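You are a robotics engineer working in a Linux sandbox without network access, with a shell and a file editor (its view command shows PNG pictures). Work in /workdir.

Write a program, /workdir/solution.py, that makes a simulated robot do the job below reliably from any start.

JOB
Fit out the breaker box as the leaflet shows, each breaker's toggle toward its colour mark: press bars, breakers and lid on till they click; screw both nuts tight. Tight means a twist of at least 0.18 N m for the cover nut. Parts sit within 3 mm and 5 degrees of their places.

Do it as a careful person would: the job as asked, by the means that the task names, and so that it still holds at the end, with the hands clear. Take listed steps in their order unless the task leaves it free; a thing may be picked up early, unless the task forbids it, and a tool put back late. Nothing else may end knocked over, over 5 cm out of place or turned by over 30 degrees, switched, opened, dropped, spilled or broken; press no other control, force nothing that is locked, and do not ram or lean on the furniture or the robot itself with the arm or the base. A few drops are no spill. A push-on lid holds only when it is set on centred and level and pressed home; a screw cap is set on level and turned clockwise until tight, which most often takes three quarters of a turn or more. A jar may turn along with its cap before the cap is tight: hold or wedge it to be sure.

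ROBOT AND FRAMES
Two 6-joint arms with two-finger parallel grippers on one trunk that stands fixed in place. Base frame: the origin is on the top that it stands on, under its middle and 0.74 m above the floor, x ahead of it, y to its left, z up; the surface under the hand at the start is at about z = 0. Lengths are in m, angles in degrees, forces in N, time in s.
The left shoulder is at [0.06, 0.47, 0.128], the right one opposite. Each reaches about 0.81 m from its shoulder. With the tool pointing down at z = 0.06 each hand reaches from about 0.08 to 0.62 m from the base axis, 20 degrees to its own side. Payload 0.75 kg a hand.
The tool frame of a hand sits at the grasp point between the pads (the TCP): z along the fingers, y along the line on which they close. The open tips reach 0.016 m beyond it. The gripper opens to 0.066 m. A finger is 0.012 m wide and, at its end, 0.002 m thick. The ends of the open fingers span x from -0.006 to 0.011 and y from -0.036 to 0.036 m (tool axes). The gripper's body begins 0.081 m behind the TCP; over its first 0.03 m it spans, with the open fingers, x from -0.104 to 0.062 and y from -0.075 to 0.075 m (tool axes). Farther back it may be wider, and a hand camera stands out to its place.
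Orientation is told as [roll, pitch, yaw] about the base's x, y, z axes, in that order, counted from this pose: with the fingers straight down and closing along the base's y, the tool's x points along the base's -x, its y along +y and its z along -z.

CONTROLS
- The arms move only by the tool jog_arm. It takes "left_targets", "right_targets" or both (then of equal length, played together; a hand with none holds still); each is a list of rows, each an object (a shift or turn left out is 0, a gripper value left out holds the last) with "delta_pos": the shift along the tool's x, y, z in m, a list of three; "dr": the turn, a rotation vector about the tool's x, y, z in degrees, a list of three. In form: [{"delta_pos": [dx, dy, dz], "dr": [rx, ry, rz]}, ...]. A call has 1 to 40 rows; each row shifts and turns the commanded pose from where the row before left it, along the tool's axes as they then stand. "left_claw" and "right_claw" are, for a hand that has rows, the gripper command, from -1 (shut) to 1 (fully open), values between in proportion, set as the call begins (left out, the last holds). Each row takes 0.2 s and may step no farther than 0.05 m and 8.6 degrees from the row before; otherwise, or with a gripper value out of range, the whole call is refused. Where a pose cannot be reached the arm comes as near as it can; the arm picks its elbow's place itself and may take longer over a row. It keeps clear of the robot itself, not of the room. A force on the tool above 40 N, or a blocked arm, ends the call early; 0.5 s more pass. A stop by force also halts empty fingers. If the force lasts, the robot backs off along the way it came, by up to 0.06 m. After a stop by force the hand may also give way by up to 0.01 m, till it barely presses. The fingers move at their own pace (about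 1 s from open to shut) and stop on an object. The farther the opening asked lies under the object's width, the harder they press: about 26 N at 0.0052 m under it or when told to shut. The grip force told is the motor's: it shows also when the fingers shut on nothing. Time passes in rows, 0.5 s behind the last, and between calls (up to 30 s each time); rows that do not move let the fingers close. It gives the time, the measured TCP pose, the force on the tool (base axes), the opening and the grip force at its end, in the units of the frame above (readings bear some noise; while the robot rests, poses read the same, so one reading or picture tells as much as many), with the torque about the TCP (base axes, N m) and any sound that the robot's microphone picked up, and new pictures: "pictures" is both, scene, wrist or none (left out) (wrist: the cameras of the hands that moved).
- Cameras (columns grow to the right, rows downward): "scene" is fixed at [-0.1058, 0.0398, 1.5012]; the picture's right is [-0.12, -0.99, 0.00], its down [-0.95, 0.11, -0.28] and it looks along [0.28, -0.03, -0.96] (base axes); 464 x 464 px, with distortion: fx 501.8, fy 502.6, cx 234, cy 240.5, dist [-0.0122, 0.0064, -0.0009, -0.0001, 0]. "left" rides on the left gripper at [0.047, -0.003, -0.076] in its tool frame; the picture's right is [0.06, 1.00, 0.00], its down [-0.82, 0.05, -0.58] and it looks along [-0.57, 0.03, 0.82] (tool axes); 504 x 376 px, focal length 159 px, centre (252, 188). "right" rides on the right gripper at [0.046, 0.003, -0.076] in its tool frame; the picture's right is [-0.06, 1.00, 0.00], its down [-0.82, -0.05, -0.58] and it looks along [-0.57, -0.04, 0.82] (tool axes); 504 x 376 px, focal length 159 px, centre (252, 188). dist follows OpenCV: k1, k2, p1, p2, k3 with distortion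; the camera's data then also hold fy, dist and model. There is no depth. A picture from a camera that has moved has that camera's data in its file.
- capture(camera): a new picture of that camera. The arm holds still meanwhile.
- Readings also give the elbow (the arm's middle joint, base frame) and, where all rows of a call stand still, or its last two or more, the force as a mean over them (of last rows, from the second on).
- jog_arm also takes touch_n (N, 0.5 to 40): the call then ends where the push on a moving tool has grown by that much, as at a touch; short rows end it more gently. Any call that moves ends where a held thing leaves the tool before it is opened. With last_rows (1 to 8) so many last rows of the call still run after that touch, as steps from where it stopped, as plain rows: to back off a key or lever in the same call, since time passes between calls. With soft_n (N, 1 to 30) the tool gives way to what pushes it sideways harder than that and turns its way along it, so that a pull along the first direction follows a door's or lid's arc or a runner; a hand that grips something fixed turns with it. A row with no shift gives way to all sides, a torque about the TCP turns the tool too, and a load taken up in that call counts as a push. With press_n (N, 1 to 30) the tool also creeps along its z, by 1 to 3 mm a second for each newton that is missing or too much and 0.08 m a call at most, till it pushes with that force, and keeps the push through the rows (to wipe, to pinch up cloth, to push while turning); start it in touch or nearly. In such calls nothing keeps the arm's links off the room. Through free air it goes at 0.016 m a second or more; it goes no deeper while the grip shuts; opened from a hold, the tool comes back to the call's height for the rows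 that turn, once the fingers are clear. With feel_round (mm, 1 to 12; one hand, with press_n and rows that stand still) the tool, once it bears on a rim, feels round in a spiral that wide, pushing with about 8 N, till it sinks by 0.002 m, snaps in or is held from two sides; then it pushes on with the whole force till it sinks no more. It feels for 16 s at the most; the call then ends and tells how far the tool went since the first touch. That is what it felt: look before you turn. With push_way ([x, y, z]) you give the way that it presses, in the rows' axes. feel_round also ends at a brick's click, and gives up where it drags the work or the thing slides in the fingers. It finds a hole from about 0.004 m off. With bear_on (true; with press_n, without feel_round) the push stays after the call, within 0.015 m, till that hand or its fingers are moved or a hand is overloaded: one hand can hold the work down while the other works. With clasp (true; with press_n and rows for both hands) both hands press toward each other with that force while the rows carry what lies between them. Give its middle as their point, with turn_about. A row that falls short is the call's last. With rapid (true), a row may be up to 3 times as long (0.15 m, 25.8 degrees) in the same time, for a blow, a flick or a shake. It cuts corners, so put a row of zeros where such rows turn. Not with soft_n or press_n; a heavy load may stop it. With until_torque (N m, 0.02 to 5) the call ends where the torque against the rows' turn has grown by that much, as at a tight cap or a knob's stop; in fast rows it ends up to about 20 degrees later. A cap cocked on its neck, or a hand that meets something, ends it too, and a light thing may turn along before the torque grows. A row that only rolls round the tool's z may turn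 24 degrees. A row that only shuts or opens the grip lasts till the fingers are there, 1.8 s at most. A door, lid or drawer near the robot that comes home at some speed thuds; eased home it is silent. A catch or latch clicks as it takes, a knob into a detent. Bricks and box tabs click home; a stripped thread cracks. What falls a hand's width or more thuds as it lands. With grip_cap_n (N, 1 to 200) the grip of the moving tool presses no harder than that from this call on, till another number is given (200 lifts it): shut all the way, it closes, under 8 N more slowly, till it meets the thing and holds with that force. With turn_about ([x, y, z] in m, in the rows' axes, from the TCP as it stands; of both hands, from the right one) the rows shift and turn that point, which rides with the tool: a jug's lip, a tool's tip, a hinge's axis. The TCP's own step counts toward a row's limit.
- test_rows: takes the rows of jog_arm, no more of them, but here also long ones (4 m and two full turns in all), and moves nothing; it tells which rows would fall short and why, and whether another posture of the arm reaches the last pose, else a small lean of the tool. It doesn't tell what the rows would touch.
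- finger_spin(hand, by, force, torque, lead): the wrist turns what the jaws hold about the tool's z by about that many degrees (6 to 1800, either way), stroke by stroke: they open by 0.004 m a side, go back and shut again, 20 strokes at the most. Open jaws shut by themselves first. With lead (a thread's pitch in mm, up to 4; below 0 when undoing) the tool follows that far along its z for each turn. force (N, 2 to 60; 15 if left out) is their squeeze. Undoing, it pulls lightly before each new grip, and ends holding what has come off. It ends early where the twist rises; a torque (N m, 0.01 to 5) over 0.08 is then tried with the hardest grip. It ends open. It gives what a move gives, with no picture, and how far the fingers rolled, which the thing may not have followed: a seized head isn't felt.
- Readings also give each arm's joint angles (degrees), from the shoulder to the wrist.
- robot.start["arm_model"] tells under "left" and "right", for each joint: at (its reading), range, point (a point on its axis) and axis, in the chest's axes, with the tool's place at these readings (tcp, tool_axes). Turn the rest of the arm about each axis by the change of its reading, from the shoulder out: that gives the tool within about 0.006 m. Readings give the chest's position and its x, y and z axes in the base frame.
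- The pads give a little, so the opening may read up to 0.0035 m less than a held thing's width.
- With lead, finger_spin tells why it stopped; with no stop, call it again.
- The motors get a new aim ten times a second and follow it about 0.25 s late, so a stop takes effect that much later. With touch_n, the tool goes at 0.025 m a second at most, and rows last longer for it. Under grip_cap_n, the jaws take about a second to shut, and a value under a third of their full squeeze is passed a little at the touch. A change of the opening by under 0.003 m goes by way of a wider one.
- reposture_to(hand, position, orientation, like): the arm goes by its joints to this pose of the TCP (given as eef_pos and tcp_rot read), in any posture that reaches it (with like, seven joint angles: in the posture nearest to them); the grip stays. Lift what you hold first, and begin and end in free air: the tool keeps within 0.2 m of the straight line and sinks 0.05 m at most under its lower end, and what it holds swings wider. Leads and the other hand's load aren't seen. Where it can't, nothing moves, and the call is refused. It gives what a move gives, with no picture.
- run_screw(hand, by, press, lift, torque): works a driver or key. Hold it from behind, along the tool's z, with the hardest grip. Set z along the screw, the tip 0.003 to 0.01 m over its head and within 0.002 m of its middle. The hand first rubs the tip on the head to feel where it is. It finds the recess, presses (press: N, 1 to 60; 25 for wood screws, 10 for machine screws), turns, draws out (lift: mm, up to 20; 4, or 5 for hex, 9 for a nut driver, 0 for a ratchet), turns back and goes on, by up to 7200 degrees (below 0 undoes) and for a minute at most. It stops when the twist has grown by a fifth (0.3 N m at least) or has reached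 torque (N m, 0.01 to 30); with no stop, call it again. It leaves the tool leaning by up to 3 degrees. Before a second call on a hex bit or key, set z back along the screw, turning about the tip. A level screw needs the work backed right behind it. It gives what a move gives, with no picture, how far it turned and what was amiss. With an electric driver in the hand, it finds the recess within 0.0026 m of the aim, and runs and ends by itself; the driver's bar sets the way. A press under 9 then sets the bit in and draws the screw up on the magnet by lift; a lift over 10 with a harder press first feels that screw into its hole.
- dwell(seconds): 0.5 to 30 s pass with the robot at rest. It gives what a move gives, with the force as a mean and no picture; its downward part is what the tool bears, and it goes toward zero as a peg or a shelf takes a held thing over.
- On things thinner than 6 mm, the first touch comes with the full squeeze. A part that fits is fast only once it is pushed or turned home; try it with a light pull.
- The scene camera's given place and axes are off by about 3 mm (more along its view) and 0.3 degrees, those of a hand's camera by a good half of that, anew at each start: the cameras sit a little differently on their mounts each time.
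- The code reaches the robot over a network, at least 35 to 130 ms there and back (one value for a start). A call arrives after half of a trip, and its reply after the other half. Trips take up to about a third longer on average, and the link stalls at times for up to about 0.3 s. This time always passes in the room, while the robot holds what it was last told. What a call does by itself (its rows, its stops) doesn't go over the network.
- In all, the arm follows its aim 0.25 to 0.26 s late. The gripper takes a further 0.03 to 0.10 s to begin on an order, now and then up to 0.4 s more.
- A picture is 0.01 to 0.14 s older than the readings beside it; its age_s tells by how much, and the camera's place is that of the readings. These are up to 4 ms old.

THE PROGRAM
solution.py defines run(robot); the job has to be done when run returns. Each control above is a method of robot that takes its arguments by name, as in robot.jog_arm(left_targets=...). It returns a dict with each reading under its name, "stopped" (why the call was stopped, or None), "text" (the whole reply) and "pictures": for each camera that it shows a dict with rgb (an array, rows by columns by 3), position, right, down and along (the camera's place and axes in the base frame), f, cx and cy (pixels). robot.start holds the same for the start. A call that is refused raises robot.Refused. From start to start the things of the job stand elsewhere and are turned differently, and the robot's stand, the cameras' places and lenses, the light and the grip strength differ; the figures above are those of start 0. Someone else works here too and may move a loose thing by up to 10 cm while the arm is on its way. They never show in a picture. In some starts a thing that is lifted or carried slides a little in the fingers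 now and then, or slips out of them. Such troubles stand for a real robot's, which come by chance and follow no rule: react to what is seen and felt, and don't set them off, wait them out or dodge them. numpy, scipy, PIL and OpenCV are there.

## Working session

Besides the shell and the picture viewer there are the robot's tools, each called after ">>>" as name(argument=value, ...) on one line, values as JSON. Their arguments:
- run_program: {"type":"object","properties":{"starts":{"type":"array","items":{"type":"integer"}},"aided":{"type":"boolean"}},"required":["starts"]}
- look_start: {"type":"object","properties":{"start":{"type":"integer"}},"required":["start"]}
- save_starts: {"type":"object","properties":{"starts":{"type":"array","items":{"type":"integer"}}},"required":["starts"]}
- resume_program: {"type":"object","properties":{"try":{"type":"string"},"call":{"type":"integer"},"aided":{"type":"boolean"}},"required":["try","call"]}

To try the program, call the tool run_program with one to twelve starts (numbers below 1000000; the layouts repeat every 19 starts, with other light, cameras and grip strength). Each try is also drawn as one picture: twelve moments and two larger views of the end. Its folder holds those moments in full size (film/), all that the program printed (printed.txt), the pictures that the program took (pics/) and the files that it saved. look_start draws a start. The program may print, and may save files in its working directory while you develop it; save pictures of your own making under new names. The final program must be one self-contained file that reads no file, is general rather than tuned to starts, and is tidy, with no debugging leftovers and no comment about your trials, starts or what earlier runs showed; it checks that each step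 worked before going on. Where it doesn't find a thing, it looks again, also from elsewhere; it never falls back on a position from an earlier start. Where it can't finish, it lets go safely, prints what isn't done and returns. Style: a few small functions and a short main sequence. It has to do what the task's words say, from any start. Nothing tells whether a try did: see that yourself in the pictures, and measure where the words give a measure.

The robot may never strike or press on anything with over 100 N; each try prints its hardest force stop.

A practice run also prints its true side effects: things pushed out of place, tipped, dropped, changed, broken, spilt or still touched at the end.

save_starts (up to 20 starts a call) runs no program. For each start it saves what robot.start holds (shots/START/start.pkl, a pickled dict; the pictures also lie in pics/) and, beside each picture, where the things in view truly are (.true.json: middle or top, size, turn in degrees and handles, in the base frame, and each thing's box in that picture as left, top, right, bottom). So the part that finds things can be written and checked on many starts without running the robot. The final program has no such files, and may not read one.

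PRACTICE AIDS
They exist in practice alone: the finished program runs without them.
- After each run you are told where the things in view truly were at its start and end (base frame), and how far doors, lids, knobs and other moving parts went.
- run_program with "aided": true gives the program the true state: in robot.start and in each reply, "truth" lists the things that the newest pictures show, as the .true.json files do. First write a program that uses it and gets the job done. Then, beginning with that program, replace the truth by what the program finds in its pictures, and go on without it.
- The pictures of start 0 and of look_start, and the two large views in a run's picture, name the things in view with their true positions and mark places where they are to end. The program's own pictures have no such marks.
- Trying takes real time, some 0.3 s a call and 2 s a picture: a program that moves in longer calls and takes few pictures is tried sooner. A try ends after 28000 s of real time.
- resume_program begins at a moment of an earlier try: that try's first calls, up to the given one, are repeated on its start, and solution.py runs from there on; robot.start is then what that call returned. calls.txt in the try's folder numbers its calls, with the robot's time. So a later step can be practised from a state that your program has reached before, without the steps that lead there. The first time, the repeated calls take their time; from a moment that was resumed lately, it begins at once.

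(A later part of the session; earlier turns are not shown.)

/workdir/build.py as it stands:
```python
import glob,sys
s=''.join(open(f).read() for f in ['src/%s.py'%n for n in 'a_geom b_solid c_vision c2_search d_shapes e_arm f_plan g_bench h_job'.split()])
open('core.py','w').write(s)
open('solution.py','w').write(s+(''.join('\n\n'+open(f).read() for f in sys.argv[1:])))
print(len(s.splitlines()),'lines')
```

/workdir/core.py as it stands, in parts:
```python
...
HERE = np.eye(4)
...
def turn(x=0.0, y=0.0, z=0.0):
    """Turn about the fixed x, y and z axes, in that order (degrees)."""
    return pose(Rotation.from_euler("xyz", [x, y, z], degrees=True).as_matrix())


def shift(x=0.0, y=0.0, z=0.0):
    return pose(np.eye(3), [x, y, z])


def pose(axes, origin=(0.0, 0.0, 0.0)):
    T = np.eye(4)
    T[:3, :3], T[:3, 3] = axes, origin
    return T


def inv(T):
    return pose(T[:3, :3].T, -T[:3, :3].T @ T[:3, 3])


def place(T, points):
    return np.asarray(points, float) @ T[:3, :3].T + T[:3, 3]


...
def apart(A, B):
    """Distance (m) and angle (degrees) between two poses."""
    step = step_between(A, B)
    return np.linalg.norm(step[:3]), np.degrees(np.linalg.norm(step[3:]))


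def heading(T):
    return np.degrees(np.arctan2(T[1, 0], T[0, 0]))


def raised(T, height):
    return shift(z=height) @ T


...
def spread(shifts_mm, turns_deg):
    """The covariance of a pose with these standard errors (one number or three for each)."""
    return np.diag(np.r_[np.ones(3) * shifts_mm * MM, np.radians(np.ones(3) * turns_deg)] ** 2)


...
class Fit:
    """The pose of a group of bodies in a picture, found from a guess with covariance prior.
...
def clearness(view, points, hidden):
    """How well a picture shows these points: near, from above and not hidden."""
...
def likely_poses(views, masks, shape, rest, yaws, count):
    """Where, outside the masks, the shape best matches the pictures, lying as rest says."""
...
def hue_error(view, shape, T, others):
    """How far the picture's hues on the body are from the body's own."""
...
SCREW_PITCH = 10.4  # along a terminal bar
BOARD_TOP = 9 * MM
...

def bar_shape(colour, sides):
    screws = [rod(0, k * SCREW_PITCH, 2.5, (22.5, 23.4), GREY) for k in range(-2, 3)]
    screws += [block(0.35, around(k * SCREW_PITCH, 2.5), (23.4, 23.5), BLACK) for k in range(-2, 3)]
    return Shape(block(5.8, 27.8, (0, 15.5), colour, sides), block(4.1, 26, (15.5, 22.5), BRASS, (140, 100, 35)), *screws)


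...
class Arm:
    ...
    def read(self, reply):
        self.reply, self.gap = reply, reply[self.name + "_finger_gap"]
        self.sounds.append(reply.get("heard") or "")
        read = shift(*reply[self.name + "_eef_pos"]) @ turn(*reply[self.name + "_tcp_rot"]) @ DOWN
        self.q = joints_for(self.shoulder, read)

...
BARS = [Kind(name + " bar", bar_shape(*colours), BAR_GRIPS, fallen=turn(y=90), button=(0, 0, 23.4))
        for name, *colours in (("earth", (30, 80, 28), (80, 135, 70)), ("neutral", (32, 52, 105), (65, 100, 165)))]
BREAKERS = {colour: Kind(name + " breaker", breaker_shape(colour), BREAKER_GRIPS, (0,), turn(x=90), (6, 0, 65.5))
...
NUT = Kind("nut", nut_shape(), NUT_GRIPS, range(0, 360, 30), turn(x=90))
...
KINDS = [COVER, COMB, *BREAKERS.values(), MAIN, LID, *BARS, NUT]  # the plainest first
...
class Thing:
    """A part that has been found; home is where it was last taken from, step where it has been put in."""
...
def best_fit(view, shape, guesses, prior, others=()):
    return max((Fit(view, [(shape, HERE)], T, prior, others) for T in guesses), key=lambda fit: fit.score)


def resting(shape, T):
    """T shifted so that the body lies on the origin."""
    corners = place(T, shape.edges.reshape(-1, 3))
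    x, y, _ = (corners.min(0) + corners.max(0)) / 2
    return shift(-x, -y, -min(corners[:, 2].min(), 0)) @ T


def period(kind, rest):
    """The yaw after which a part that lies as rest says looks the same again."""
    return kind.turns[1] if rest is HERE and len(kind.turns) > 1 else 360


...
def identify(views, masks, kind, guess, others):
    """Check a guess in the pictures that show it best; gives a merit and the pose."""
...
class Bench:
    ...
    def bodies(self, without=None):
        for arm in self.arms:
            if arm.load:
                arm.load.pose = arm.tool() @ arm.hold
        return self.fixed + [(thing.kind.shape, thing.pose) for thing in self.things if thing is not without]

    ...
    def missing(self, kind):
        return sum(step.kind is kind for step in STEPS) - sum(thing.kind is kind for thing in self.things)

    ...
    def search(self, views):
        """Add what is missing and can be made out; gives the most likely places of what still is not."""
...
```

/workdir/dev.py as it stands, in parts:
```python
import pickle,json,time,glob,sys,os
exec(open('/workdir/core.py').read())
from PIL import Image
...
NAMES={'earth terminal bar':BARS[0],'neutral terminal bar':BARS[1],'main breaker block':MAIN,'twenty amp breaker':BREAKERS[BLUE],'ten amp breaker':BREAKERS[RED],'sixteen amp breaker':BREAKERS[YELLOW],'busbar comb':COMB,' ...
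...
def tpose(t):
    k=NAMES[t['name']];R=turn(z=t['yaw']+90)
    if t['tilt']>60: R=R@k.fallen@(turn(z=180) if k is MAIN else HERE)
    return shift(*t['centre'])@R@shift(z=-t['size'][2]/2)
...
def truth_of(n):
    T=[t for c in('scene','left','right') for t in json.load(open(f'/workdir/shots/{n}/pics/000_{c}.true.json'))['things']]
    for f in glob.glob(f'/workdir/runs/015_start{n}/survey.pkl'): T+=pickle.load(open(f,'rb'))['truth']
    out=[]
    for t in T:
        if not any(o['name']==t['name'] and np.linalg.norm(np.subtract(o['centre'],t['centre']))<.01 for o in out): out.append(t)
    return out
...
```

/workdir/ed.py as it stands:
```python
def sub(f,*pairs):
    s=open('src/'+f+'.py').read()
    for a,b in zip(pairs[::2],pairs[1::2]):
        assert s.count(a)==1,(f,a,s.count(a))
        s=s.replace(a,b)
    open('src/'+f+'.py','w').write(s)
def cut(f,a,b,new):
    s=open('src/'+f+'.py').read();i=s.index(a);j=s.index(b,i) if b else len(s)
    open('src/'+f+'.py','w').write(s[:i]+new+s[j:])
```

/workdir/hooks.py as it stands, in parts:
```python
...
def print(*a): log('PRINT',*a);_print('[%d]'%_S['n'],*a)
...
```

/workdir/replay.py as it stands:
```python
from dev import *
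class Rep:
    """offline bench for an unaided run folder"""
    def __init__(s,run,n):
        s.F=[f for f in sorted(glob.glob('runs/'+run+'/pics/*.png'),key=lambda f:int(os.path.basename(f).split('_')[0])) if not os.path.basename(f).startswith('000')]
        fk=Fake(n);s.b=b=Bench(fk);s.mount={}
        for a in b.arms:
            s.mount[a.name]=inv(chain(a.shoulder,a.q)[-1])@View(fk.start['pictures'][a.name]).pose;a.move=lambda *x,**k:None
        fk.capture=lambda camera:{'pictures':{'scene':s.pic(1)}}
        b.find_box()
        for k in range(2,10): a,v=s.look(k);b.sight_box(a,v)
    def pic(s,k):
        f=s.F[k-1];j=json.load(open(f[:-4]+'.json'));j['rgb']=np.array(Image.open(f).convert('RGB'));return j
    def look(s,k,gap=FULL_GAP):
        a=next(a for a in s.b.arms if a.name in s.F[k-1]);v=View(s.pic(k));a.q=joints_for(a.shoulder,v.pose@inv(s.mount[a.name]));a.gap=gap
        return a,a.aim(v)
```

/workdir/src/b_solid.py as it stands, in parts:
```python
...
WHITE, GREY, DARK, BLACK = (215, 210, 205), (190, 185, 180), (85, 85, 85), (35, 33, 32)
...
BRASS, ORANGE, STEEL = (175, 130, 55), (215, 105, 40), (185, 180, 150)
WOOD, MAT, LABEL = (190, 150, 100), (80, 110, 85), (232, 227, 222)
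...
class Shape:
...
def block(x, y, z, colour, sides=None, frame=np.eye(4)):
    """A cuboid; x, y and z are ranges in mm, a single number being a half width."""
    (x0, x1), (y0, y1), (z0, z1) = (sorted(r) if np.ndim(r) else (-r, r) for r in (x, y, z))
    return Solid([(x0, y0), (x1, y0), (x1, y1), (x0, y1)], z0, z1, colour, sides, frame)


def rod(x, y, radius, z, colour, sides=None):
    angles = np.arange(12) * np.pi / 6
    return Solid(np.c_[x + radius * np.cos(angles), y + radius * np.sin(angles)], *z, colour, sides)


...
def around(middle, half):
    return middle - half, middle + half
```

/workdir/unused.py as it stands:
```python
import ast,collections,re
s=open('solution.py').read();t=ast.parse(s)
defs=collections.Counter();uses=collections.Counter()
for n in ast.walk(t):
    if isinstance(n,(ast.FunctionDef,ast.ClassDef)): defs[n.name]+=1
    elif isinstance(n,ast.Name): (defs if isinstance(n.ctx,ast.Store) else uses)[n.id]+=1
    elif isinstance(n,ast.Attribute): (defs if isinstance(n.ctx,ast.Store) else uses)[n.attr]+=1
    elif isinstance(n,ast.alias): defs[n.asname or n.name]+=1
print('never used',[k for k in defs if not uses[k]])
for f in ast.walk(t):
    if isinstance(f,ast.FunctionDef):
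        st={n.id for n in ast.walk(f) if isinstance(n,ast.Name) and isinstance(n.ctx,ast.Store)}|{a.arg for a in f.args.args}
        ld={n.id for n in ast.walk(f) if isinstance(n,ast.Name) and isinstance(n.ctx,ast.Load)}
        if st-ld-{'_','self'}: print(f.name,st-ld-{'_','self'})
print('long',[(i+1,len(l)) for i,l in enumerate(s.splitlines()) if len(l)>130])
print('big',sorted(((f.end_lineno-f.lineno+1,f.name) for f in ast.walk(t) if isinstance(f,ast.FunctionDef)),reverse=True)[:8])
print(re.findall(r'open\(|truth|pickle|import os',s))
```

View /workdir/v/a.png

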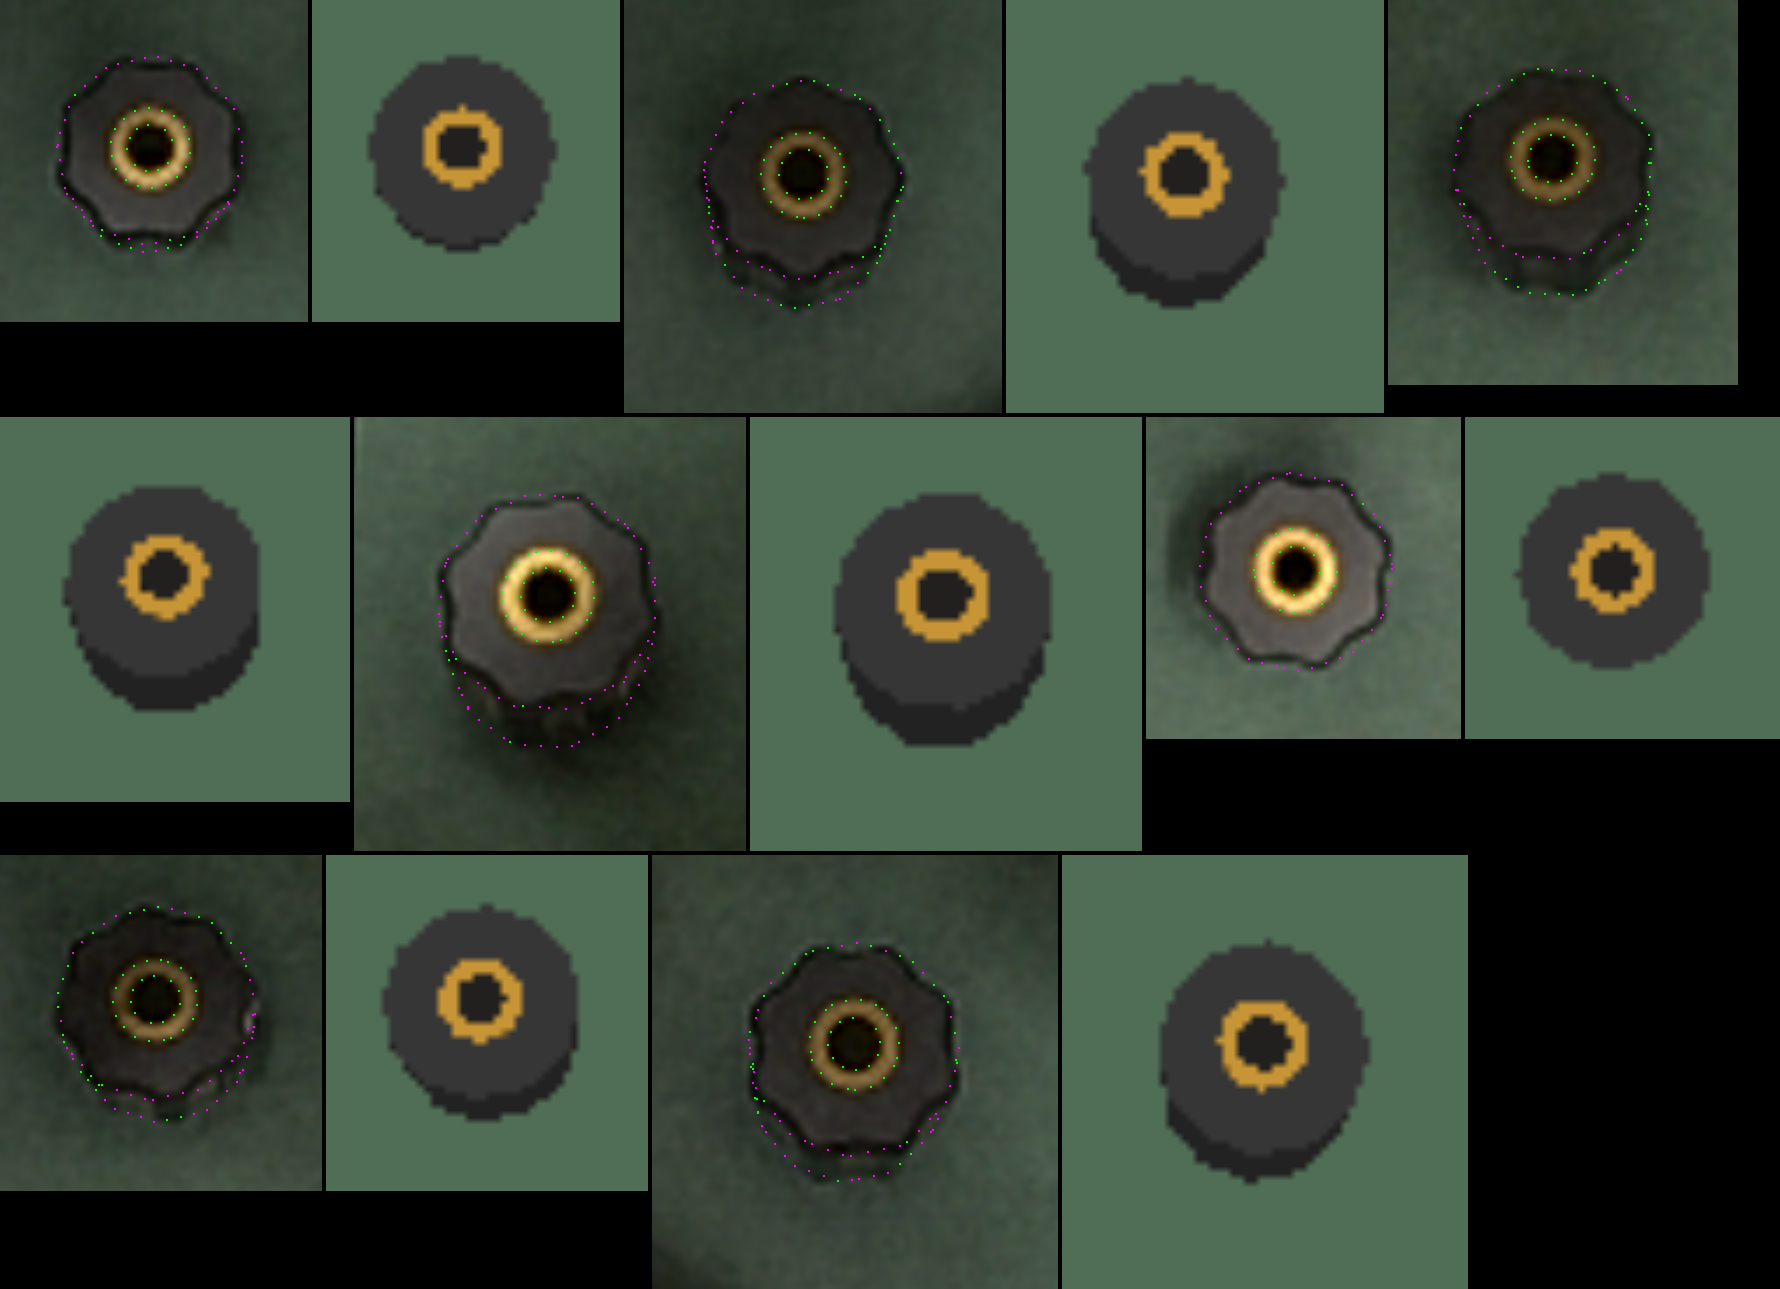

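```bash
cd /workdir && sed -n '/^class Solid/,/^def cloud/p' src/b_solid.py | head -90; cat > t102.py <<'E'
from replay import *
r=Rep('034_start150',150);b=r.b
idx={int(os.path.basename(f).split('_')[0]):i+1 for i,f in enumerate(r.F)}
kind=BARS[0];lying=resting(kind.shape,kind.fallen)
def shape(colour,sides,brass):
    screws = [rod(0, k * SCREW_PITCH, 2.5, (22.5, 23.4), GREY) for k in range(-2, 3)]
    screws += [block(0.35, around(k * SCREW_PITCH, 2.5), (23.4, 23.5), BLACK) for k in range(-2, 3)]
    return Shape(block(5.8, 27.8, (0, 15.5), colour, sides), block(4.1, 26, (15.5, 22.5), BRASS, brass), *screws)
looks={'now':kind.shape,'brass':shape((30,80,28),(80,135,70),BRASS),'b2':shape((30,80,28),(80,135,70),(240,200,100)),'pale':shape((30,80,28),(115,160,110),(240,200,100))}
print(BRASS,MAT)
a,v=r.look(idx[121]);T0=best_fit(v,kind.shape,[shift(.409,-.316,BOARD_TOP)@turn(z=275)@shift(z=.006)@kind.fallen],spread(4,6),b.bodies()).pose
print(T0[:3,3])
for c in sorted(idx):
    if not 110<=c<=440 or 'right' not in r.F[idx[c]-1]: continue
    a,v=r.look(idx[c])
    cl=clearness(v,place(T0,kind.points[::3])[None],v.hidden).mean()
    if cl<0.15: continue
    out=[]
    for name,s in looks.items():
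        f=best_fit(v,s,[T0],spread((4,4,3),5),b.bodies());out.append('%s %.2f (%.0f) h%.2f'%(name,f.score,apart(f.pose,T0)[0]*1e3,hue_error(v,kind.shape,f.pose,b.bodies())))
    print(c,round(cl,2),' | '.join(out))
E
python3 t102.py
```

```text
class Solid:
    """A convex upright prism, given in mm: its outline (anticlockwise), bottom, top and colours."""

    def __init__(self, outline, bottom, top, colour, sides=None, frame=np.eye(4)):
        outline, n = np.asarray(outline, float) * MM, len(outline)
        low, high = (np.c_[outline, np.full(n, z * MM)] for z in (bottom, top))
        normals = np.r_[[UP, -UP], unit(np.cross(np.roll(low, -1, 0) - low, UP))]
        edges = [np.stack([high, np.roll(high, -1, 0)], 1)]
        if top - bottom > 0.5:
            edges += [np.stack([low, np.roll(low, -1, 0)], 1), np.stack([low, high], 1)]
        self.corners, self.edges = place(frame, np.r_[low, high]), place(frame, np.concatenate(edges))
        self.normals = normals @ frame[:3, :3].T
        self.offsets = (self.normals * place(frame, np.r_[high[:1], low[:1], low])).sum(1)
        self.colours = np.array([colour] * 2 + [sides or colour] * n, float)


class Shape:
    def __init__(self, *solids):
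        self.solids = solids
        self.edges = np.concatenate([s.edges for s in solids])
        corners = np.concatenate([s.corners for s in solids])
        self.low, self.high = corners.min(0), corners.max(0)
        bulky = [s for s in solids if np.ptp(s.corners, axis=0).min() > MM]
        self.normals, self.offsets = (np.concatenate([getattr(s, k) for s in bulky]) for k in ("normals", "offsets"))
        self.firsts = np.cumsum([0] + [len(s.offsets) for s in bulky[:-1]])


def block(x, y, z, colour, sides=None, frame=np.eye(4)):
    """A cuboid; x, y and z are ranges in mm, a single number being a half width."""
    (x0, x1), (y0, y1), (z0, z1) = (sorted(r) if np.ndim(r) else (-r, r) for r in (x, y, z))
    return Solid([(x0, y0), (x1, y0), (x1, y1), (x0, y1)], z0, z1, colour, sides, frame)


def rod(x, y, radius, z, colour, sides=None):
    angles = np.arange(12) * np.pi / 6
    return Solid(np.c_[x + radius * np.cos(angles), y + radius * np.sin(angles)], *z, colour, sides)


def fence(x, y, half_x, half_y, wall, z, colour, inside=None):
    """Four walls round the point x, y, with the given outer half sizes."""
    walls = []
    for s in (-1, 1):
        walls += [block((x + s * half_x, x + s * (half_x - wall)), (y - half_y, y + half_y), z, colour),
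                  block((x - half_x, x + half_x), (y + s * half_y, y + s * (half_y - wall)), z, colour)]
        walls[-2].colours[4 + s], walls[-1].colours[3 - s] = (inside or colour,) * 2
    return walls


def around(middle, half):
    return middle - half, middle + half
(175, 130, 55) (80, 110, 85)
[ 0.41 -0.32  0.02]
110 0.84 now 0.14 (1) h0.11 | brass 0.24 (2) h0.10 | b2 0.40 (2) h0.10 | pale 0.52 (2) h0.10
117 0.21 now 0.45 (0) h0.14 | brass 0.45 (0) h0.14 | b2 0.45 (0) h0.14 | pale 0.45 (0) h0.14
123 0.35 now 0.14 (1) h0.17 | brass 0.25 (1) h0.17 | b2 0.44 (1) h0.17 | pale 0.57 (1) h0.17
131 0.25 now 0.20 (0) h0.14 | brass 0.36 (1) h0.14 | b2 0.59 (1) h0.14 | pale 0.68 (1) h0.14
133 0.22 now 0.25 (0) h0.10 | brass 0.38 (0) h0.10 | b2 0.50 (0) h0.10 | pale 0.60 (1) h0.10
140 0.33 now 0.16 (2) h0.14 | brass 0.30 (1) h0.14 | b2 0.56 (1) h0.14 | pale 0.66 (1) h0.14
142 0.32 now 0.23 (1) h0.11 | brass 0.34 (1) h0.11 | b2 0.50 (0) h0.11 | pale 0.61 (0) h0.11
161 0.52 now 0.26 (1) h0.07 | brass 0.38 (1) h0.07 | b2 0.46 (1) h0.07 | pale 0.58 (1) h0.07
164 0.3 now 0.39 (1) h0.05 | brass 0.38 (1) h0.05 | b2 0.30 (1) h0.05 | pale 0.34 (1) h0.05
168 0.26 now 0.18 (0) h0.14 | brass 0.32 (1) h0.14 | b2 0.49 (1) h0.14 | pale 0.63 (1) h0.14
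203 0.24 now 0.18 (1) h0.14 | brass 0.37 (1) h0.14 | b2 0.57 (1) h0.14 | pale 0.70 (1) h0.14
205 0.22 now 0.23 (1) h0.10 | brass 0.36 (1) h0.10 | b2 0.50 (1) h0.10 | pale 0.61 (1) h0.10
212 0.33 now 0.16 (1) h0.14 | brass 0.31 (1) h0.14 | b2 0.54 (1) h0.14 | pale 0.64 (1) h0.14
214 0.31 now 0.21 (0) h0.11 | brass 0.37 (1) h0.11 | b2 0.52 (0) h0.11 | pale 0.62 (0) h0.11
261 0.42 now 0.21 (1) h0.09 | brass 0.36 (1) h0.09 | b2 0.50 (2) h0.09 | pale 0.59 (1) h0.09
274 0.25 now 0.19 (1) h0.14 | brass 0.34 (1) h0.14 | b2 0.57 (1) h0.14 | pale 0.70 (1) h0.14
276 0.22 now 0.21 (1) h0.10 | brass 0.33 (1) h0.10 | b2 0.52 (1) h0.10 | pale 0.61 (1) h0.10
284 0.31 now 0.17 (1) h0.15 | brass 0.25 (1) h0.14 | b2 0.55 (1) h0.15 | pale 0.65 (1) h0.15
286 0.32 now 0.20 (0) h0.12 | brass 0.35 (1) h0.12 | b2 0.49 (1) h0.12 | pale 0.60 (0) h0.12
376 0.52 now 0.25 (1) h0.06 | brass 0.39 (1) h0.06 | b2 0.49 (1) h0.06 | pale 0.61 (1) h0.06
378 0.3 now 0.38 (1) h0.05 | brass 0.37 (1) h0.05 | b2 0.28 (1) h0.05 | pale 0.33 (1) h0.05
382 0.27 now 0.16 (0) h0.14 | brass 0.31 (1) h0.14 | b2 0.50 (1) h0.14 | pale 0.61 (1) h0.14
```

```bash
cd /workdir && cp -r src old/src_034 && cp core.py old/core_034.py && python3 - <<'E'
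exec(open('ed.py').read())
sub('b_solid','''class Shape:
    def __init__(self, *solids):
        self.solids = solids
''','''class Shape:
    """A body of several solids; glossy is its look when it lies on its side and mirrors the light."""

    def __init__(self, *solids, glossy=None):
        self.solids, self.glossy = solids, glossy
''')
sub('d_shapes','''def bar_shape(colour, sides):
''','''def bar_shape(colour, sides, glare=None, brass=(140, 100, 35)):
''','''    return Shape(block(5.8, 27.8, (0, 15.5), colour, sides), block(4.1, 26, (15.5, 22.5), BRASS, (140, 100, 35)), *screws)
''','''    return Shape(block(5.8, 27.8, (0, 15.5), colour, sides), block(4.1, 26, (15.5, 22.5), BRASS, brass), *screws,
                 glossy=glare and bar_shape(colour, glare, brass=(240, 200, 100)))
''')
sub('f_plan','''(("earth", (30, 80, 28), (80, 135, 70)), ("neutral", (32, 52, 105), (65, 100, 165)))]''','''(("earth", (30, 80, 28), (80, 135, 70), (115, 160, 110)),
                               ("neutral", (32, 52, 105), (65, 100, 165), (100, 130, 185)))]''')
sub('g_bench','''    return max((Fit(view, [(shape, HERE)], T, prior, others) for T in guesses), key=lambda fit: fit.score)
''','''    tries = [(shape, T) for T in guesses] + [(shape.glossy, T) for T in guesses if shape.glossy and abs(T[2, 2]) < 0.5]
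    return max((Fit(view, [(look, HERE)], T, prior, others) for look, T in tries), key=lambda fit: fit.score)
''')
E
python3 build.py && python3 unused.py; ls runs | grep -E "start(17|36|55|74|93|112|131|150)$"; ls shots | sort -n | tr '\n' ' '; grep -l "terminal bar middle \[[-0-9., ]*0\.0\(06\|15\)\]" -r runs/*/printed.txt | head
```

```text
1674 lines
never used ['run', '__init__', '_']
long []
big [(31, 'edge_matches'), (30, 'pick_up'), (27, 'cast'), (26, 'plan'), (23, 'press'), (22, 'sink'), (22, 'make_fast'), (22, '__init__')]
[]
002_start17
015_start17
019_start36
020_start36
026_start55
027_start55
027_start74
027_start93
031_start112
033_start131
034_start150
0 1 2 3 4 5 6 7 8 9 10 11 12 13 14 15 16 17 18 121 142 144 145 146 150 151 # NOTES (dev only)
```

```bash
cd /workdir && cat > t103.py <<'E'
# replay the surveys of unaided runs with the old and the new code; what is found of the bars?
import sys
src=open('replay.py').read().replace('from dev import *',open('dev.py').read().replace('/workdir/core.py',sys.argv[1]))
exec(src)
if len(sys.argv)>2 and sys.argv[2]=='afar':
    for k in BARS: k.afar=k.shape.glossy
def bars(b): return [(t.kind.name,(t.pose[:3,3]*1e3).round().tolist(),round(t.pose[2,2],1),round(heading(t.pose@inv(t.kind.fallen)) if t.pose[2,2]<.5 else heading(t.pose))) for t in b.things if t.kind in BARS]
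for run,n,spans in (('034_start150',150,[(29,84),(114,172)]),('031_start112',17,[(0,0)])):
    r=Rep(run,n);b=r.b
    idx={int(os.path.basename(f).split('_')[0]):i+1 for i,f in enumerate(r.F)}
    for lo,hi in spans:
        ks=[idx[c] for c in idx if lo<=c<=hi] if hi else list(range(10,34))
        views=[r.look(k)[1] for k in ks]
        keep=[t for t in b.things if t.kind is not BARS[0]];b.things=keep
        t0=time.time();h=b.search(views)
        print(run,lo,hi,len(views),bars(b),'missing',[k.name for k in KINDS if b.missing(k)],'%.0fs'%(time.time()-t0))
        e=[t for t in b.things if t.kind is BARS[0]];b.things=[t for t in b.things if t.kind is not BARS[0]]
        masks=b.masks(views);k=BARS[0]
        for rest in (HERE,k.fallen):
            G=likely_poses(views,masks,k.afar,raised(resting(k.shape,rest),.7*BOARD_TOP),period(k,rest),8)
            print('   ',[(round(float(m),2),(T[:2,3]*1e3).round().astype(int).tolist()) for m,T in (identify(views,masks,k,T,b.bodies()) for T in G)])
        b.things+=e
E
(python3 t103.py /workdir/old/core_034.py > o1.txt 2>&1 &  python3 t103.py /workdir/core.py > o2.txt 2>&1 & python3 t103.py /workdir/core.py afar > o3.txt 2>&1; wait); for f in o1 o2 o3; do echo == $f; cat $f.txt; done
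```

```text
== o1
034_start150 29 84 24 [('neutral bar', [509.0, 240.0, 9.0], np.float64(1.0), 120), ('earth bar', [570.0, -192.0, 9.0], np.float64(-0.0), -35)] missing [] 150s
    [(0.07, [502, 127]), (0.0, [530, 622]), (0.03, [497, 102]), (0.03, [498, 91]), (0.0, [520, 586]), (0.0, [556, -194]), (0.0, [520, 612]), (0.0, [544, -40])]
    [(0.42, [570, -192]), (0.0, [530, -186]), (0.0, [478, 32]), (-0.02, [534, 76]), (0.01, [537, 176]), (0.0, [537, 192]), (0.02, [537, 115]), (-0.0, [537, 139])]
034_start150 114 172 27 [('neutral bar', [509.0, 240.0, 9.0], np.float64(1.0), 120)] missing ['earth bar'] 31s
    [(0.07, [408, -337]), (-0.01, [494, 30]), (0.01, [492, 58]), (0.03, [492, 76]), (0.01, [493, 97]), (0.0, [112, -4]), (-0.05, [380, -83]), (-0.02, [544, 181])]
    [(0.07, [409, -317]), (0.0, [413, -354]), (0.0, [478, 22]), (-0.03, [535, -94]), (0.0, [519, -364]), (-0.05, [536, -118]), (-0.04, [534, -64]), (-0.01, [533, 109])]
031_start112 0 0 24 [('earth bar', [504.0, 73.0, 10.0], np.float64(1.0), 1), ('neutral bar', [511.0, 244.0, 10.0], np.float64(1.0), 120)] missing [] 127s
    [(0.0, [544, 42]), (0.0, [536, 624]), (0.02, [498, 105]), (0.08, [504, 56]), (0.12, [504, 73]), (0.1, [503, 130]), (0.0, [548, 158]), (0.08, [504, 33])]
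    [(0.42, [569, -188]), (0.0, [480, 28]), (0.0, [530, -190]), (0.01, [537, 164]), (0.01, [537, 184]), (0.01, [537, 143]), (0.01, [537, 196]), (0.02, [537, 123])]
== o2
034_start150 29 84 24 [('neutral bar', [509.0, 240.0, 9.0], np.float64(1.0), 120), ('earth bar', [570.0, -192.0, 9.0], np.float64(-0.0), -35)] missing [] 151s
    [(0.07, [502, 127]), (0.0, [530, 622]), (0.03, [497, 102]), (0.03, [498, 91]), (0.0, [520, 586]), (0.0, [556, -194]), (0.0, [520, 612]), (0.0, [544, -40])]
    [(0.42, [570, -192]), (-0.01, [567, -186]), (0.0, [478, 32]), (-0.02, [534, 76]), (0.01, [537, 176]), (0.0, [537, 192]), (0.02, [537, 115]), (-0.0, [537, 139])]
034_start150 114 172 27 [('neutral bar', [509.0, 240.0, 9.0], np.float64(1.0), 120), ('earth bar', [409.0, -317.0, 15.0], np.float64(0.0), -89)] missing [] 38s
    [(0.07, [408, -337]), (-0.01, [494, 30]), (0.01, [492, 58]), (0.03, [492, 76]), (0.01, [493, 97]), (0.0, [112, -4]), (-0.05, [380, -83]), (-0.02, [544, 181])]
    [(0.5, [409, -317]), (0.16, [410, -354]), (0.0, [478, 22]), (-0.03, [535, -94]), (-0.06, [515, -358]), (-0.05, [536, -118]), (-0.04, [534, -64]), (-0.01, [533, 109])]
031_start112 0 0 24 [('earth bar', [504.0, 73.0, 10.0], np.float64(1.0), 1), ('neutral bar', [511.0, 244.0, 10.0], np.float64(1.0), 120)] missing [] 124s
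    [(0.0, [544, 42]), (0.0, [536, 624]), (0.02, [498, 105]), (0.08, [504, 56]), (0.12, [504, 73]), (0.1, [503, 130]), (0.0, [548, 158]), (0.08, [504, 33])]
    [(0.42, [569, -188]), (0.0, [480, 28]), (0.0, [530, -190]), (0.01, [537, 164]), (0.01, [537, 184]), (0.01, [537, 143]), (0.01, [537, 196]), (0.02, [537, 123])]
== o3
034_start150 29 84 24 [('neutral bar', [509.0, 240.0, 9.0], np.float64(1.0), 120), ('earth bar', [570.0, -192.0, 9.0], np.float64(-0.0), -35)] missing [] 157s
    [(0.07, [502, 127]), (0.0, [530, 622]), (0.03, [497, 102]), (0.03, [498, 91]), (0.0, [520, 586]), (0.0, [556, -194]), (0.0, [520, 612]), (0.0, [544, -40])]
    [(0.42, [570, -192]), (0.0, [238, -494]), (0.0, [470, -414]), (0.0, [630, -206]), (0.0, [502, 642]), (0.0, [574, -518]), (0.0, [502, 652]), (0.0, [566, -404])]
034_start150 114 172 27 [('neutral bar', [509.0, 240.0, 9.0], np.float64(1.0), 120), ('earth bar', [409.0, -317.0, 15.0], np.float64(0.0), -89)] missing [] 36s
    [(0.07, [408, -337]), (-0.01, [494, 30]), (0.01, [492, 58]), (0.03, [492, 76]), (0.01, [493, 97]), (0.0, [112, -4]), (-0.05, [380, -83]), (-0.02, [544, 181])]
    [(0.48, [409, -317]), (0.0, [572, -546]), (0.0, [298, -504]), (0.0, [568, -188]), (0.16, [410, -354]), (0.0, [602, -548]), (0.0, [566, -236]), (0.0, [120, 0])]
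031_start112 0 0 24 [('earth bar', [504.0, 73.0, 10.0], np.float64(1.0), 1), ('neutral bar', [511.0, 244.0, 10.0], np.float64(1.0), 120)] missing [] 129s
    [(0.0, [544, 42]), (0.0, [536, 624]), (0.02, [498, 105]), (0.08, [504, 56]), (0.12, [504, 73]), (0.1, [503, 130]), (0.0, [548, 158]), (0.08, [504, 33])]
    [(0.42, [569, -188]), (0.0, [468, -410]), (0.0, [566, -216]), (0.0, [570, -496]), (0.0, [570, -508]), (0.0, [628, -200]), (0.0, [564, -400]), (0.0, [614, -192])]
```

>>> save_starts(starts=[110,111,112,113,114,115,116,117,118,119,120,141,143,147,148,149,152])

```text
shots/110: start.pkl, pics/000_scene.true.json, pics/000_right.true.json, pics/000_left.true.json
shots/111: start.pkl, pics/000_scene.true.json, pics/000_right.true.json, pics/000_left.true.json
shots/112: start.pkl, pics/000_scene.true.json, pics/000_right.true.json, pics/000_left.true.json
shots/113: start.pkl, pics/000_scene.true.json, pics/000_right.true.json, pics/000_left.true.json
shots/114: start.pkl, pics/000_scene.true.json, pics/000_right.true.json, pics/000_left.true.json
shots/115: start.pkl, pics/000_scene.true.json, pics/000_right.true.json, pics/000_left.true.json
shots/116: start.pkl, pics/000_scene.true.json, pics/000_right.true.json, pics/000_left.true.json
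shots/117: start.pkl, pics/000_scene.true.json, pics/000_right.true.json, pics/000_left.true.json
shots/118: start.pkl, pics/000_scene.true.json, pics/000_right.true.json, pics/000_left.true.json
shots/119: start.pkl, pics/000_scene.true.json, pics/000_right.true.json, pics/000_left.true.json
shots/120: start.pkl, pics/000_scene.true.json, pics/000_right.true.json, pics/000_left.true.json
shots/141: start.pkl, pics/000_scene.true.json, pics/000_right.true.json, pics/000_left.true.json
shots/143: start.pkl, pics/000_scene.true.json, pics/000_right.true.json, pics/000_left.true.json
shots/147: start.pkl, pics/000_scene.true.json, pics/000_right.true.json, pics/000_left.true.json
shots/148: start.pkl, pics/000_scene.true.json, pics/000_right.true.json, pics/000_left.true.json
shots/149: start.pkl, pics/000_scene.true.json, pics/000_right.true.json, pics/000_left.true.json
shots/152: start.pkl, pics/000_scene.true.json, pics/000_right.true.json, pics/000_left.true.json
```

```bash
cd /workdir && nproc && cat > t104.py <<'E'
import os
os.environ['OMP_NUM_THREADS']=os.environ['OPENBLAS_NUM_THREADS']='1'
from replay import *
cv2.setNumThreads(1)
def one(a):
    run,n=a
    r=Rep(run,n);b=r.b
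    views=[r.look(k)[1] for k in range(10,34)]
    tr=[t for t in truth_of(n)];box=[t for t in tr if t['name']=='breaker box back']
    off=shift(*(b.box[:2,3]-np.array(box[0]['centre'][:2]))) if box else HERE
    for t in tr:
        if t['name'] in NAMES and NAMES[t['name']] not in BARS+[NUT] and t['tilt']<60: b.things.append(Thing(NAMES[t['name']],off@tpose(t)))
    masks=b.masks(views);out=[]
    for k in BARS:
        true=[off@shift(*t['centre']) for t in tr if NAMES.get(t['name']) is k]
        s='%s %s'%(n,k.name[:5])
        for rest in (HERE,k.fallen):
            G=likely_poses(views,masks,k.afar,raised(resting(k.shape,rest),.7*BOARD_TOP),period(k,rest),8)
            F=sorted(((float(m),T) for m,T in (identify(views,masks,k,T,b.bodies()) for T in G)),key=lambda x:-x[0])
            d=lambda T: np.linalg.norm((T-true[0])[:2,3])*1e3 if true else -1
            far=[x for x in F if d(x[1])>25]
            s+=' | %s best %.2f (%.0f mm) elsewhere %.2f'%('up' if rest is HERE else 'lying',F[0][0],d(F[0][1]),far[0][0] if far else 0)
        out.append(s)
    print('\n'.join(out),flush=True)
if __name__=='__main__':
    import multiprocessing as mp
    jobs=[(f'034_start{n}',n) for n in range(141,153)]+[(f'031_start{n}',n) for n in range(110,122)]
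    with mp.Pool(os.cpu_count()) as p: p.map(one,jobs,1)
E
time timeout 560 python3 t104.py
```

```text
2
141 earth | up best 0.25 (1 mm) elsewhere 0.00 | lying best 0.01 (589 mm) elsewhere 0.01
141 neutr | up best 0.31 (2 mm) elsewhere 0.00 | lying best 0.00 (514 mm) elsewhere 0.00
142 earth | up best 0.28 (3 mm) elsewhere 0.00 | lying best 0.12 (17 mm) elsewhere 0.00
142 neutr | up best 0.32 (4 mm) elsewhere 0.00 | lying best 0.00 (19 mm) elsewhere -0.00
143 earth | up best 0.28 (6 mm) elsewhere 0.06 | lying best 0.12 (238 mm) elsewhere 0.12
143 neutr | up best 0.27 (8 mm) elsewhere 0.00 | lying best -0.00 (251 mm) elsewhere -0.00
144 earth | up best 0.21 (1 mm) elsewhere 0.13 | lying best 0.03 (16 mm) elsewhere 0.02
144 neutr | up best 0.23 (0 mm) elsewhere 0.00 | lying best -0.00 (74 mm) elsewhere -0.00
145 earth | up best 0.29 (3 mm) elsewhere 0.00 | lying best 0.20 (18 mm) elsewhere 0.00
145 neutr | up best 0.29 (3 mm) elsewhere 0.00 | lying best -0.00 (137 mm) elsewhere -0.00
146 earth | up best 0.31 (5 mm) elsewhere 0.07 | lying best 0.11 (22 mm) elsewhere 0.00
146 neutr | up best 0.25 (5 mm) elsewhere 0.00 | lying best 0.00 (573 mm) elsewhere 0.00
147 earth | up best 0.22 (7 mm) elsewhere 0.07 | lying best 0.13 (209 mm) elsewhere 0.13
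147 neutr | up best 0.32 (3 mm) elsewhere 0.00 | lying best 0.00 (25 mm) elsewhere -0.00
148 earth | up best 0.38 (1 mm) elsewhere 0.14 | lying best 0.20 (16 mm) elsewhere 0.02
148 neutr | up best 0.19 (3 mm) elsewhere 0.00 | lying best -0.00 (22 mm) elsewhere 0.00
149 earth | up best 0.30 (2 mm) elsewhere 0.21 | lying best 0.14 (16 mm) elsewhere 0.01
149 neutr | up best 0.23 (2 mm) elsewhere 0.00 | lying best 0.00 (176 mm) elsewhere 0.00
150 earth | up best 0.07 (333 mm) elsewhere 0.07 | lying best 0.42 (13 mm) elsewhere 0.02
150 neutr | up best 0.21 (2 mm) elsewhere 0.00 | lying best 0.00 (434 mm) elsewhere 0.00
151 earth | up best 0.34 (5 mm) elsewhere 0.16 | lying best 0.13 (18 mm) elsewhere 0.00
151 neutr | up best 0.36 (3 mm) elsewhere 0.00 | lying best 0.00 (286 mm) elsewhere 0.00
152 earth | up best 0.33 (4 mm) elsewhere 0.00 | lying best 0.13 (18 mm) elsewhere 0.04
152 neutr | up best 0.29 (2 mm) elsewhere 0.00 | lying best -0.00 (14 mm) elsewhere 0.00
110 earth | up best 0.38 (1 mm) elsewhere 0.00 | lying best 0.21 (17 mm) elsewhere -0.00
110 neutr | up best 0.21 (3 mm) elsewhere 0.00 | lying best 0.00 (262 mm) elsewhere 0.00
111 earth | up best 0.31 (1 mm) elsewhere 0.15 | lying best 0.09 (19 mm) elsewhere 0.00
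111 neutr | up best 0.24 (2 mm) elsewhere 0.00 | lying best 0.00 (177 mm) elsewhere 0.00
112 earth | up best 0.12 (261 mm) elsewhere 0.12 | lying best 0.42 (14 mm) elsewhere 0.03
112 neutr | up best 0.27 (2 mm) elsewhere 0.00 | lying best 0.00 (436 mm) elsewhere 0.00
113 earth | up best 0.31 (5 mm) elsewhere 0.15 | lying best 0.22 (317 mm) elsewhere 0.22
113 neutr | up best 0.30 (2 mm) elsewhere 0.00 | lying best 0.00 (16 mm) elsewhere 0.00
114 earth | up best 0.30 (1 mm) elsewhere 0.00 | lying best 0.12 (17 mm) elsewhere 0.06
114 neutr | up best 0.30 (3 mm) elsewhere 0.00 | lying best -0.00 (14 mm) elsewhere -0.00
115 earth | up best 0.32 (1 mm) elsewhere 0.19 | lying best 0.18 (17 mm) elsewhere 0.18
115 neutr | up best 0.29 (1 mm) elsewhere 0.00 | lying best 0.00 (23 mm) elsewhere 0.00
116 earth | up best 0.26 (-1 mm) elsewhere 0.00 | lying best 0.22 (-1 mm) elsewhere 0.00
116 neutr | up best 0.30 (2 mm) elsewhere 0.00 | lying best 0.00 (195 mm) elsewhere 0.00
117 earth | up best 0.33 (2 mm) elsewhere 0.14 | lying best 0.00 (239 mm) elsewhere 0.00
117 neutr | up best 0.25 (1 mm) elsewhere 0.00 | lying best -0.00 (402 mm) elsewhere -0.00
118 earth | up best 0.20 (6 mm) elsewhere 0.20 | lying best 0.12 (501 mm) elsewhere 0.12
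118 neutr | up best 0.31 (1 mm) elsewhere 0.00 | lying best -0.00 (504 mm) elsewhere -0.00
119 earth | up best 0.29 (2 mm) elsewhere 0.00 | lying best 0.14 (58 mm) elsewhere 0.14
119 neutr | up best 0.19 (5 mm) elsewhere 0.00 | lying best 0.00 (21 mm) elsewhere -0.00
120 earth | up best 0.21 (2 mm) elsewhere 0.00 | lying best 0.25 (4 mm) elsewhere 0.01
120 neutr | up best 0.31 (1 mm) elsewhere 0.00 | lying best -0.00 (248 mm) elsewhere -0.00
121 earth | up best 0.33 (1 mm) elsewhere 0.13 | lying best 0.15 (16 mm) elsewhere 0.11
121 neutr | up best 0.20 (1 mm) elsewhere 0.00 | lying best -0.00 (21 mm) elsewhere 0.00
real	7m8.287s
user	13m45.003s
sys	0m14.901s
```

```bash
cd /workdir && python3 build.py && python3 unused.py && diff old/sol_034.py solution.py; grep -nE "open\(|pickle|truth|np\.load|imread|imwrite" solution.py; cp solution.py old/sol_035.py
```

```text
1674 lines
never used ['run', '__init__', '_']
long []
big [(31, 'edge_matches'), (30, 'pick_up'), (27, 'cast'), (26, 'plan'), (23, 'press'), (22, 'sink'), (22, 'make_fast'), (22, '__init__')]
[]
147,148c147,150
<     def __init__(self, *solids):
<         self.solids = solids
---
>     """A body of several solids; glossy is its look when it lies on its side and mirrors the light."""
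> 
>     def __init__(self, *solids, glossy=None):
>         self.solids, self.glossy = solids, glossy
511c513
< def bar_shape(colour, sides):
---
> def bar_shape(colour, sides, glare=None, brass=(140, 100, 35)):
514c516,517
<     return Shape(block(5.8, 27.8, (0, 15.5), colour, sides), block(4.1, 26, (15.5, 22.5), BRASS, (140, 100, 35)), *screws)
---
>     return Shape(block(5.8, 27.8, (0, 15.5), colour, sides), block(4.1, 26, (15.5, 22.5), BRASS, brass), *screws,
>                  glossy=glare and bar_shape(colour, glare, brass=(240, 200, 100)))
885c888,889
<         for name, *colours in (("earth", (30, 80, 28), (80, 135, 70)), ("neutral", (32, 52, 105), (65, 100, 165)))]
---
>         for name, *colours in (("earth", (30, 80, 28), (80, 135, 70), (115, 160, 110)),
>                                ("neutral", (32, 52, 105), (65, 100, 165), (100, 130, 185)))]
945c949,950
<     return max((Fit(view, [(shape, HERE)], T, prior, others) for T in guesses), key=lambda fit: fit.score)
---
>     tries = [(shape, T) for T in guesses] + [(shape.glossy, T) for T in guesses if shape.glossy and abs(T[2, 2]) < 0.5]
>     return max((Fit(view, [(look, HERE)], T, prior, others) for look, T in tries), key=lambda fit: fit.score)
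```

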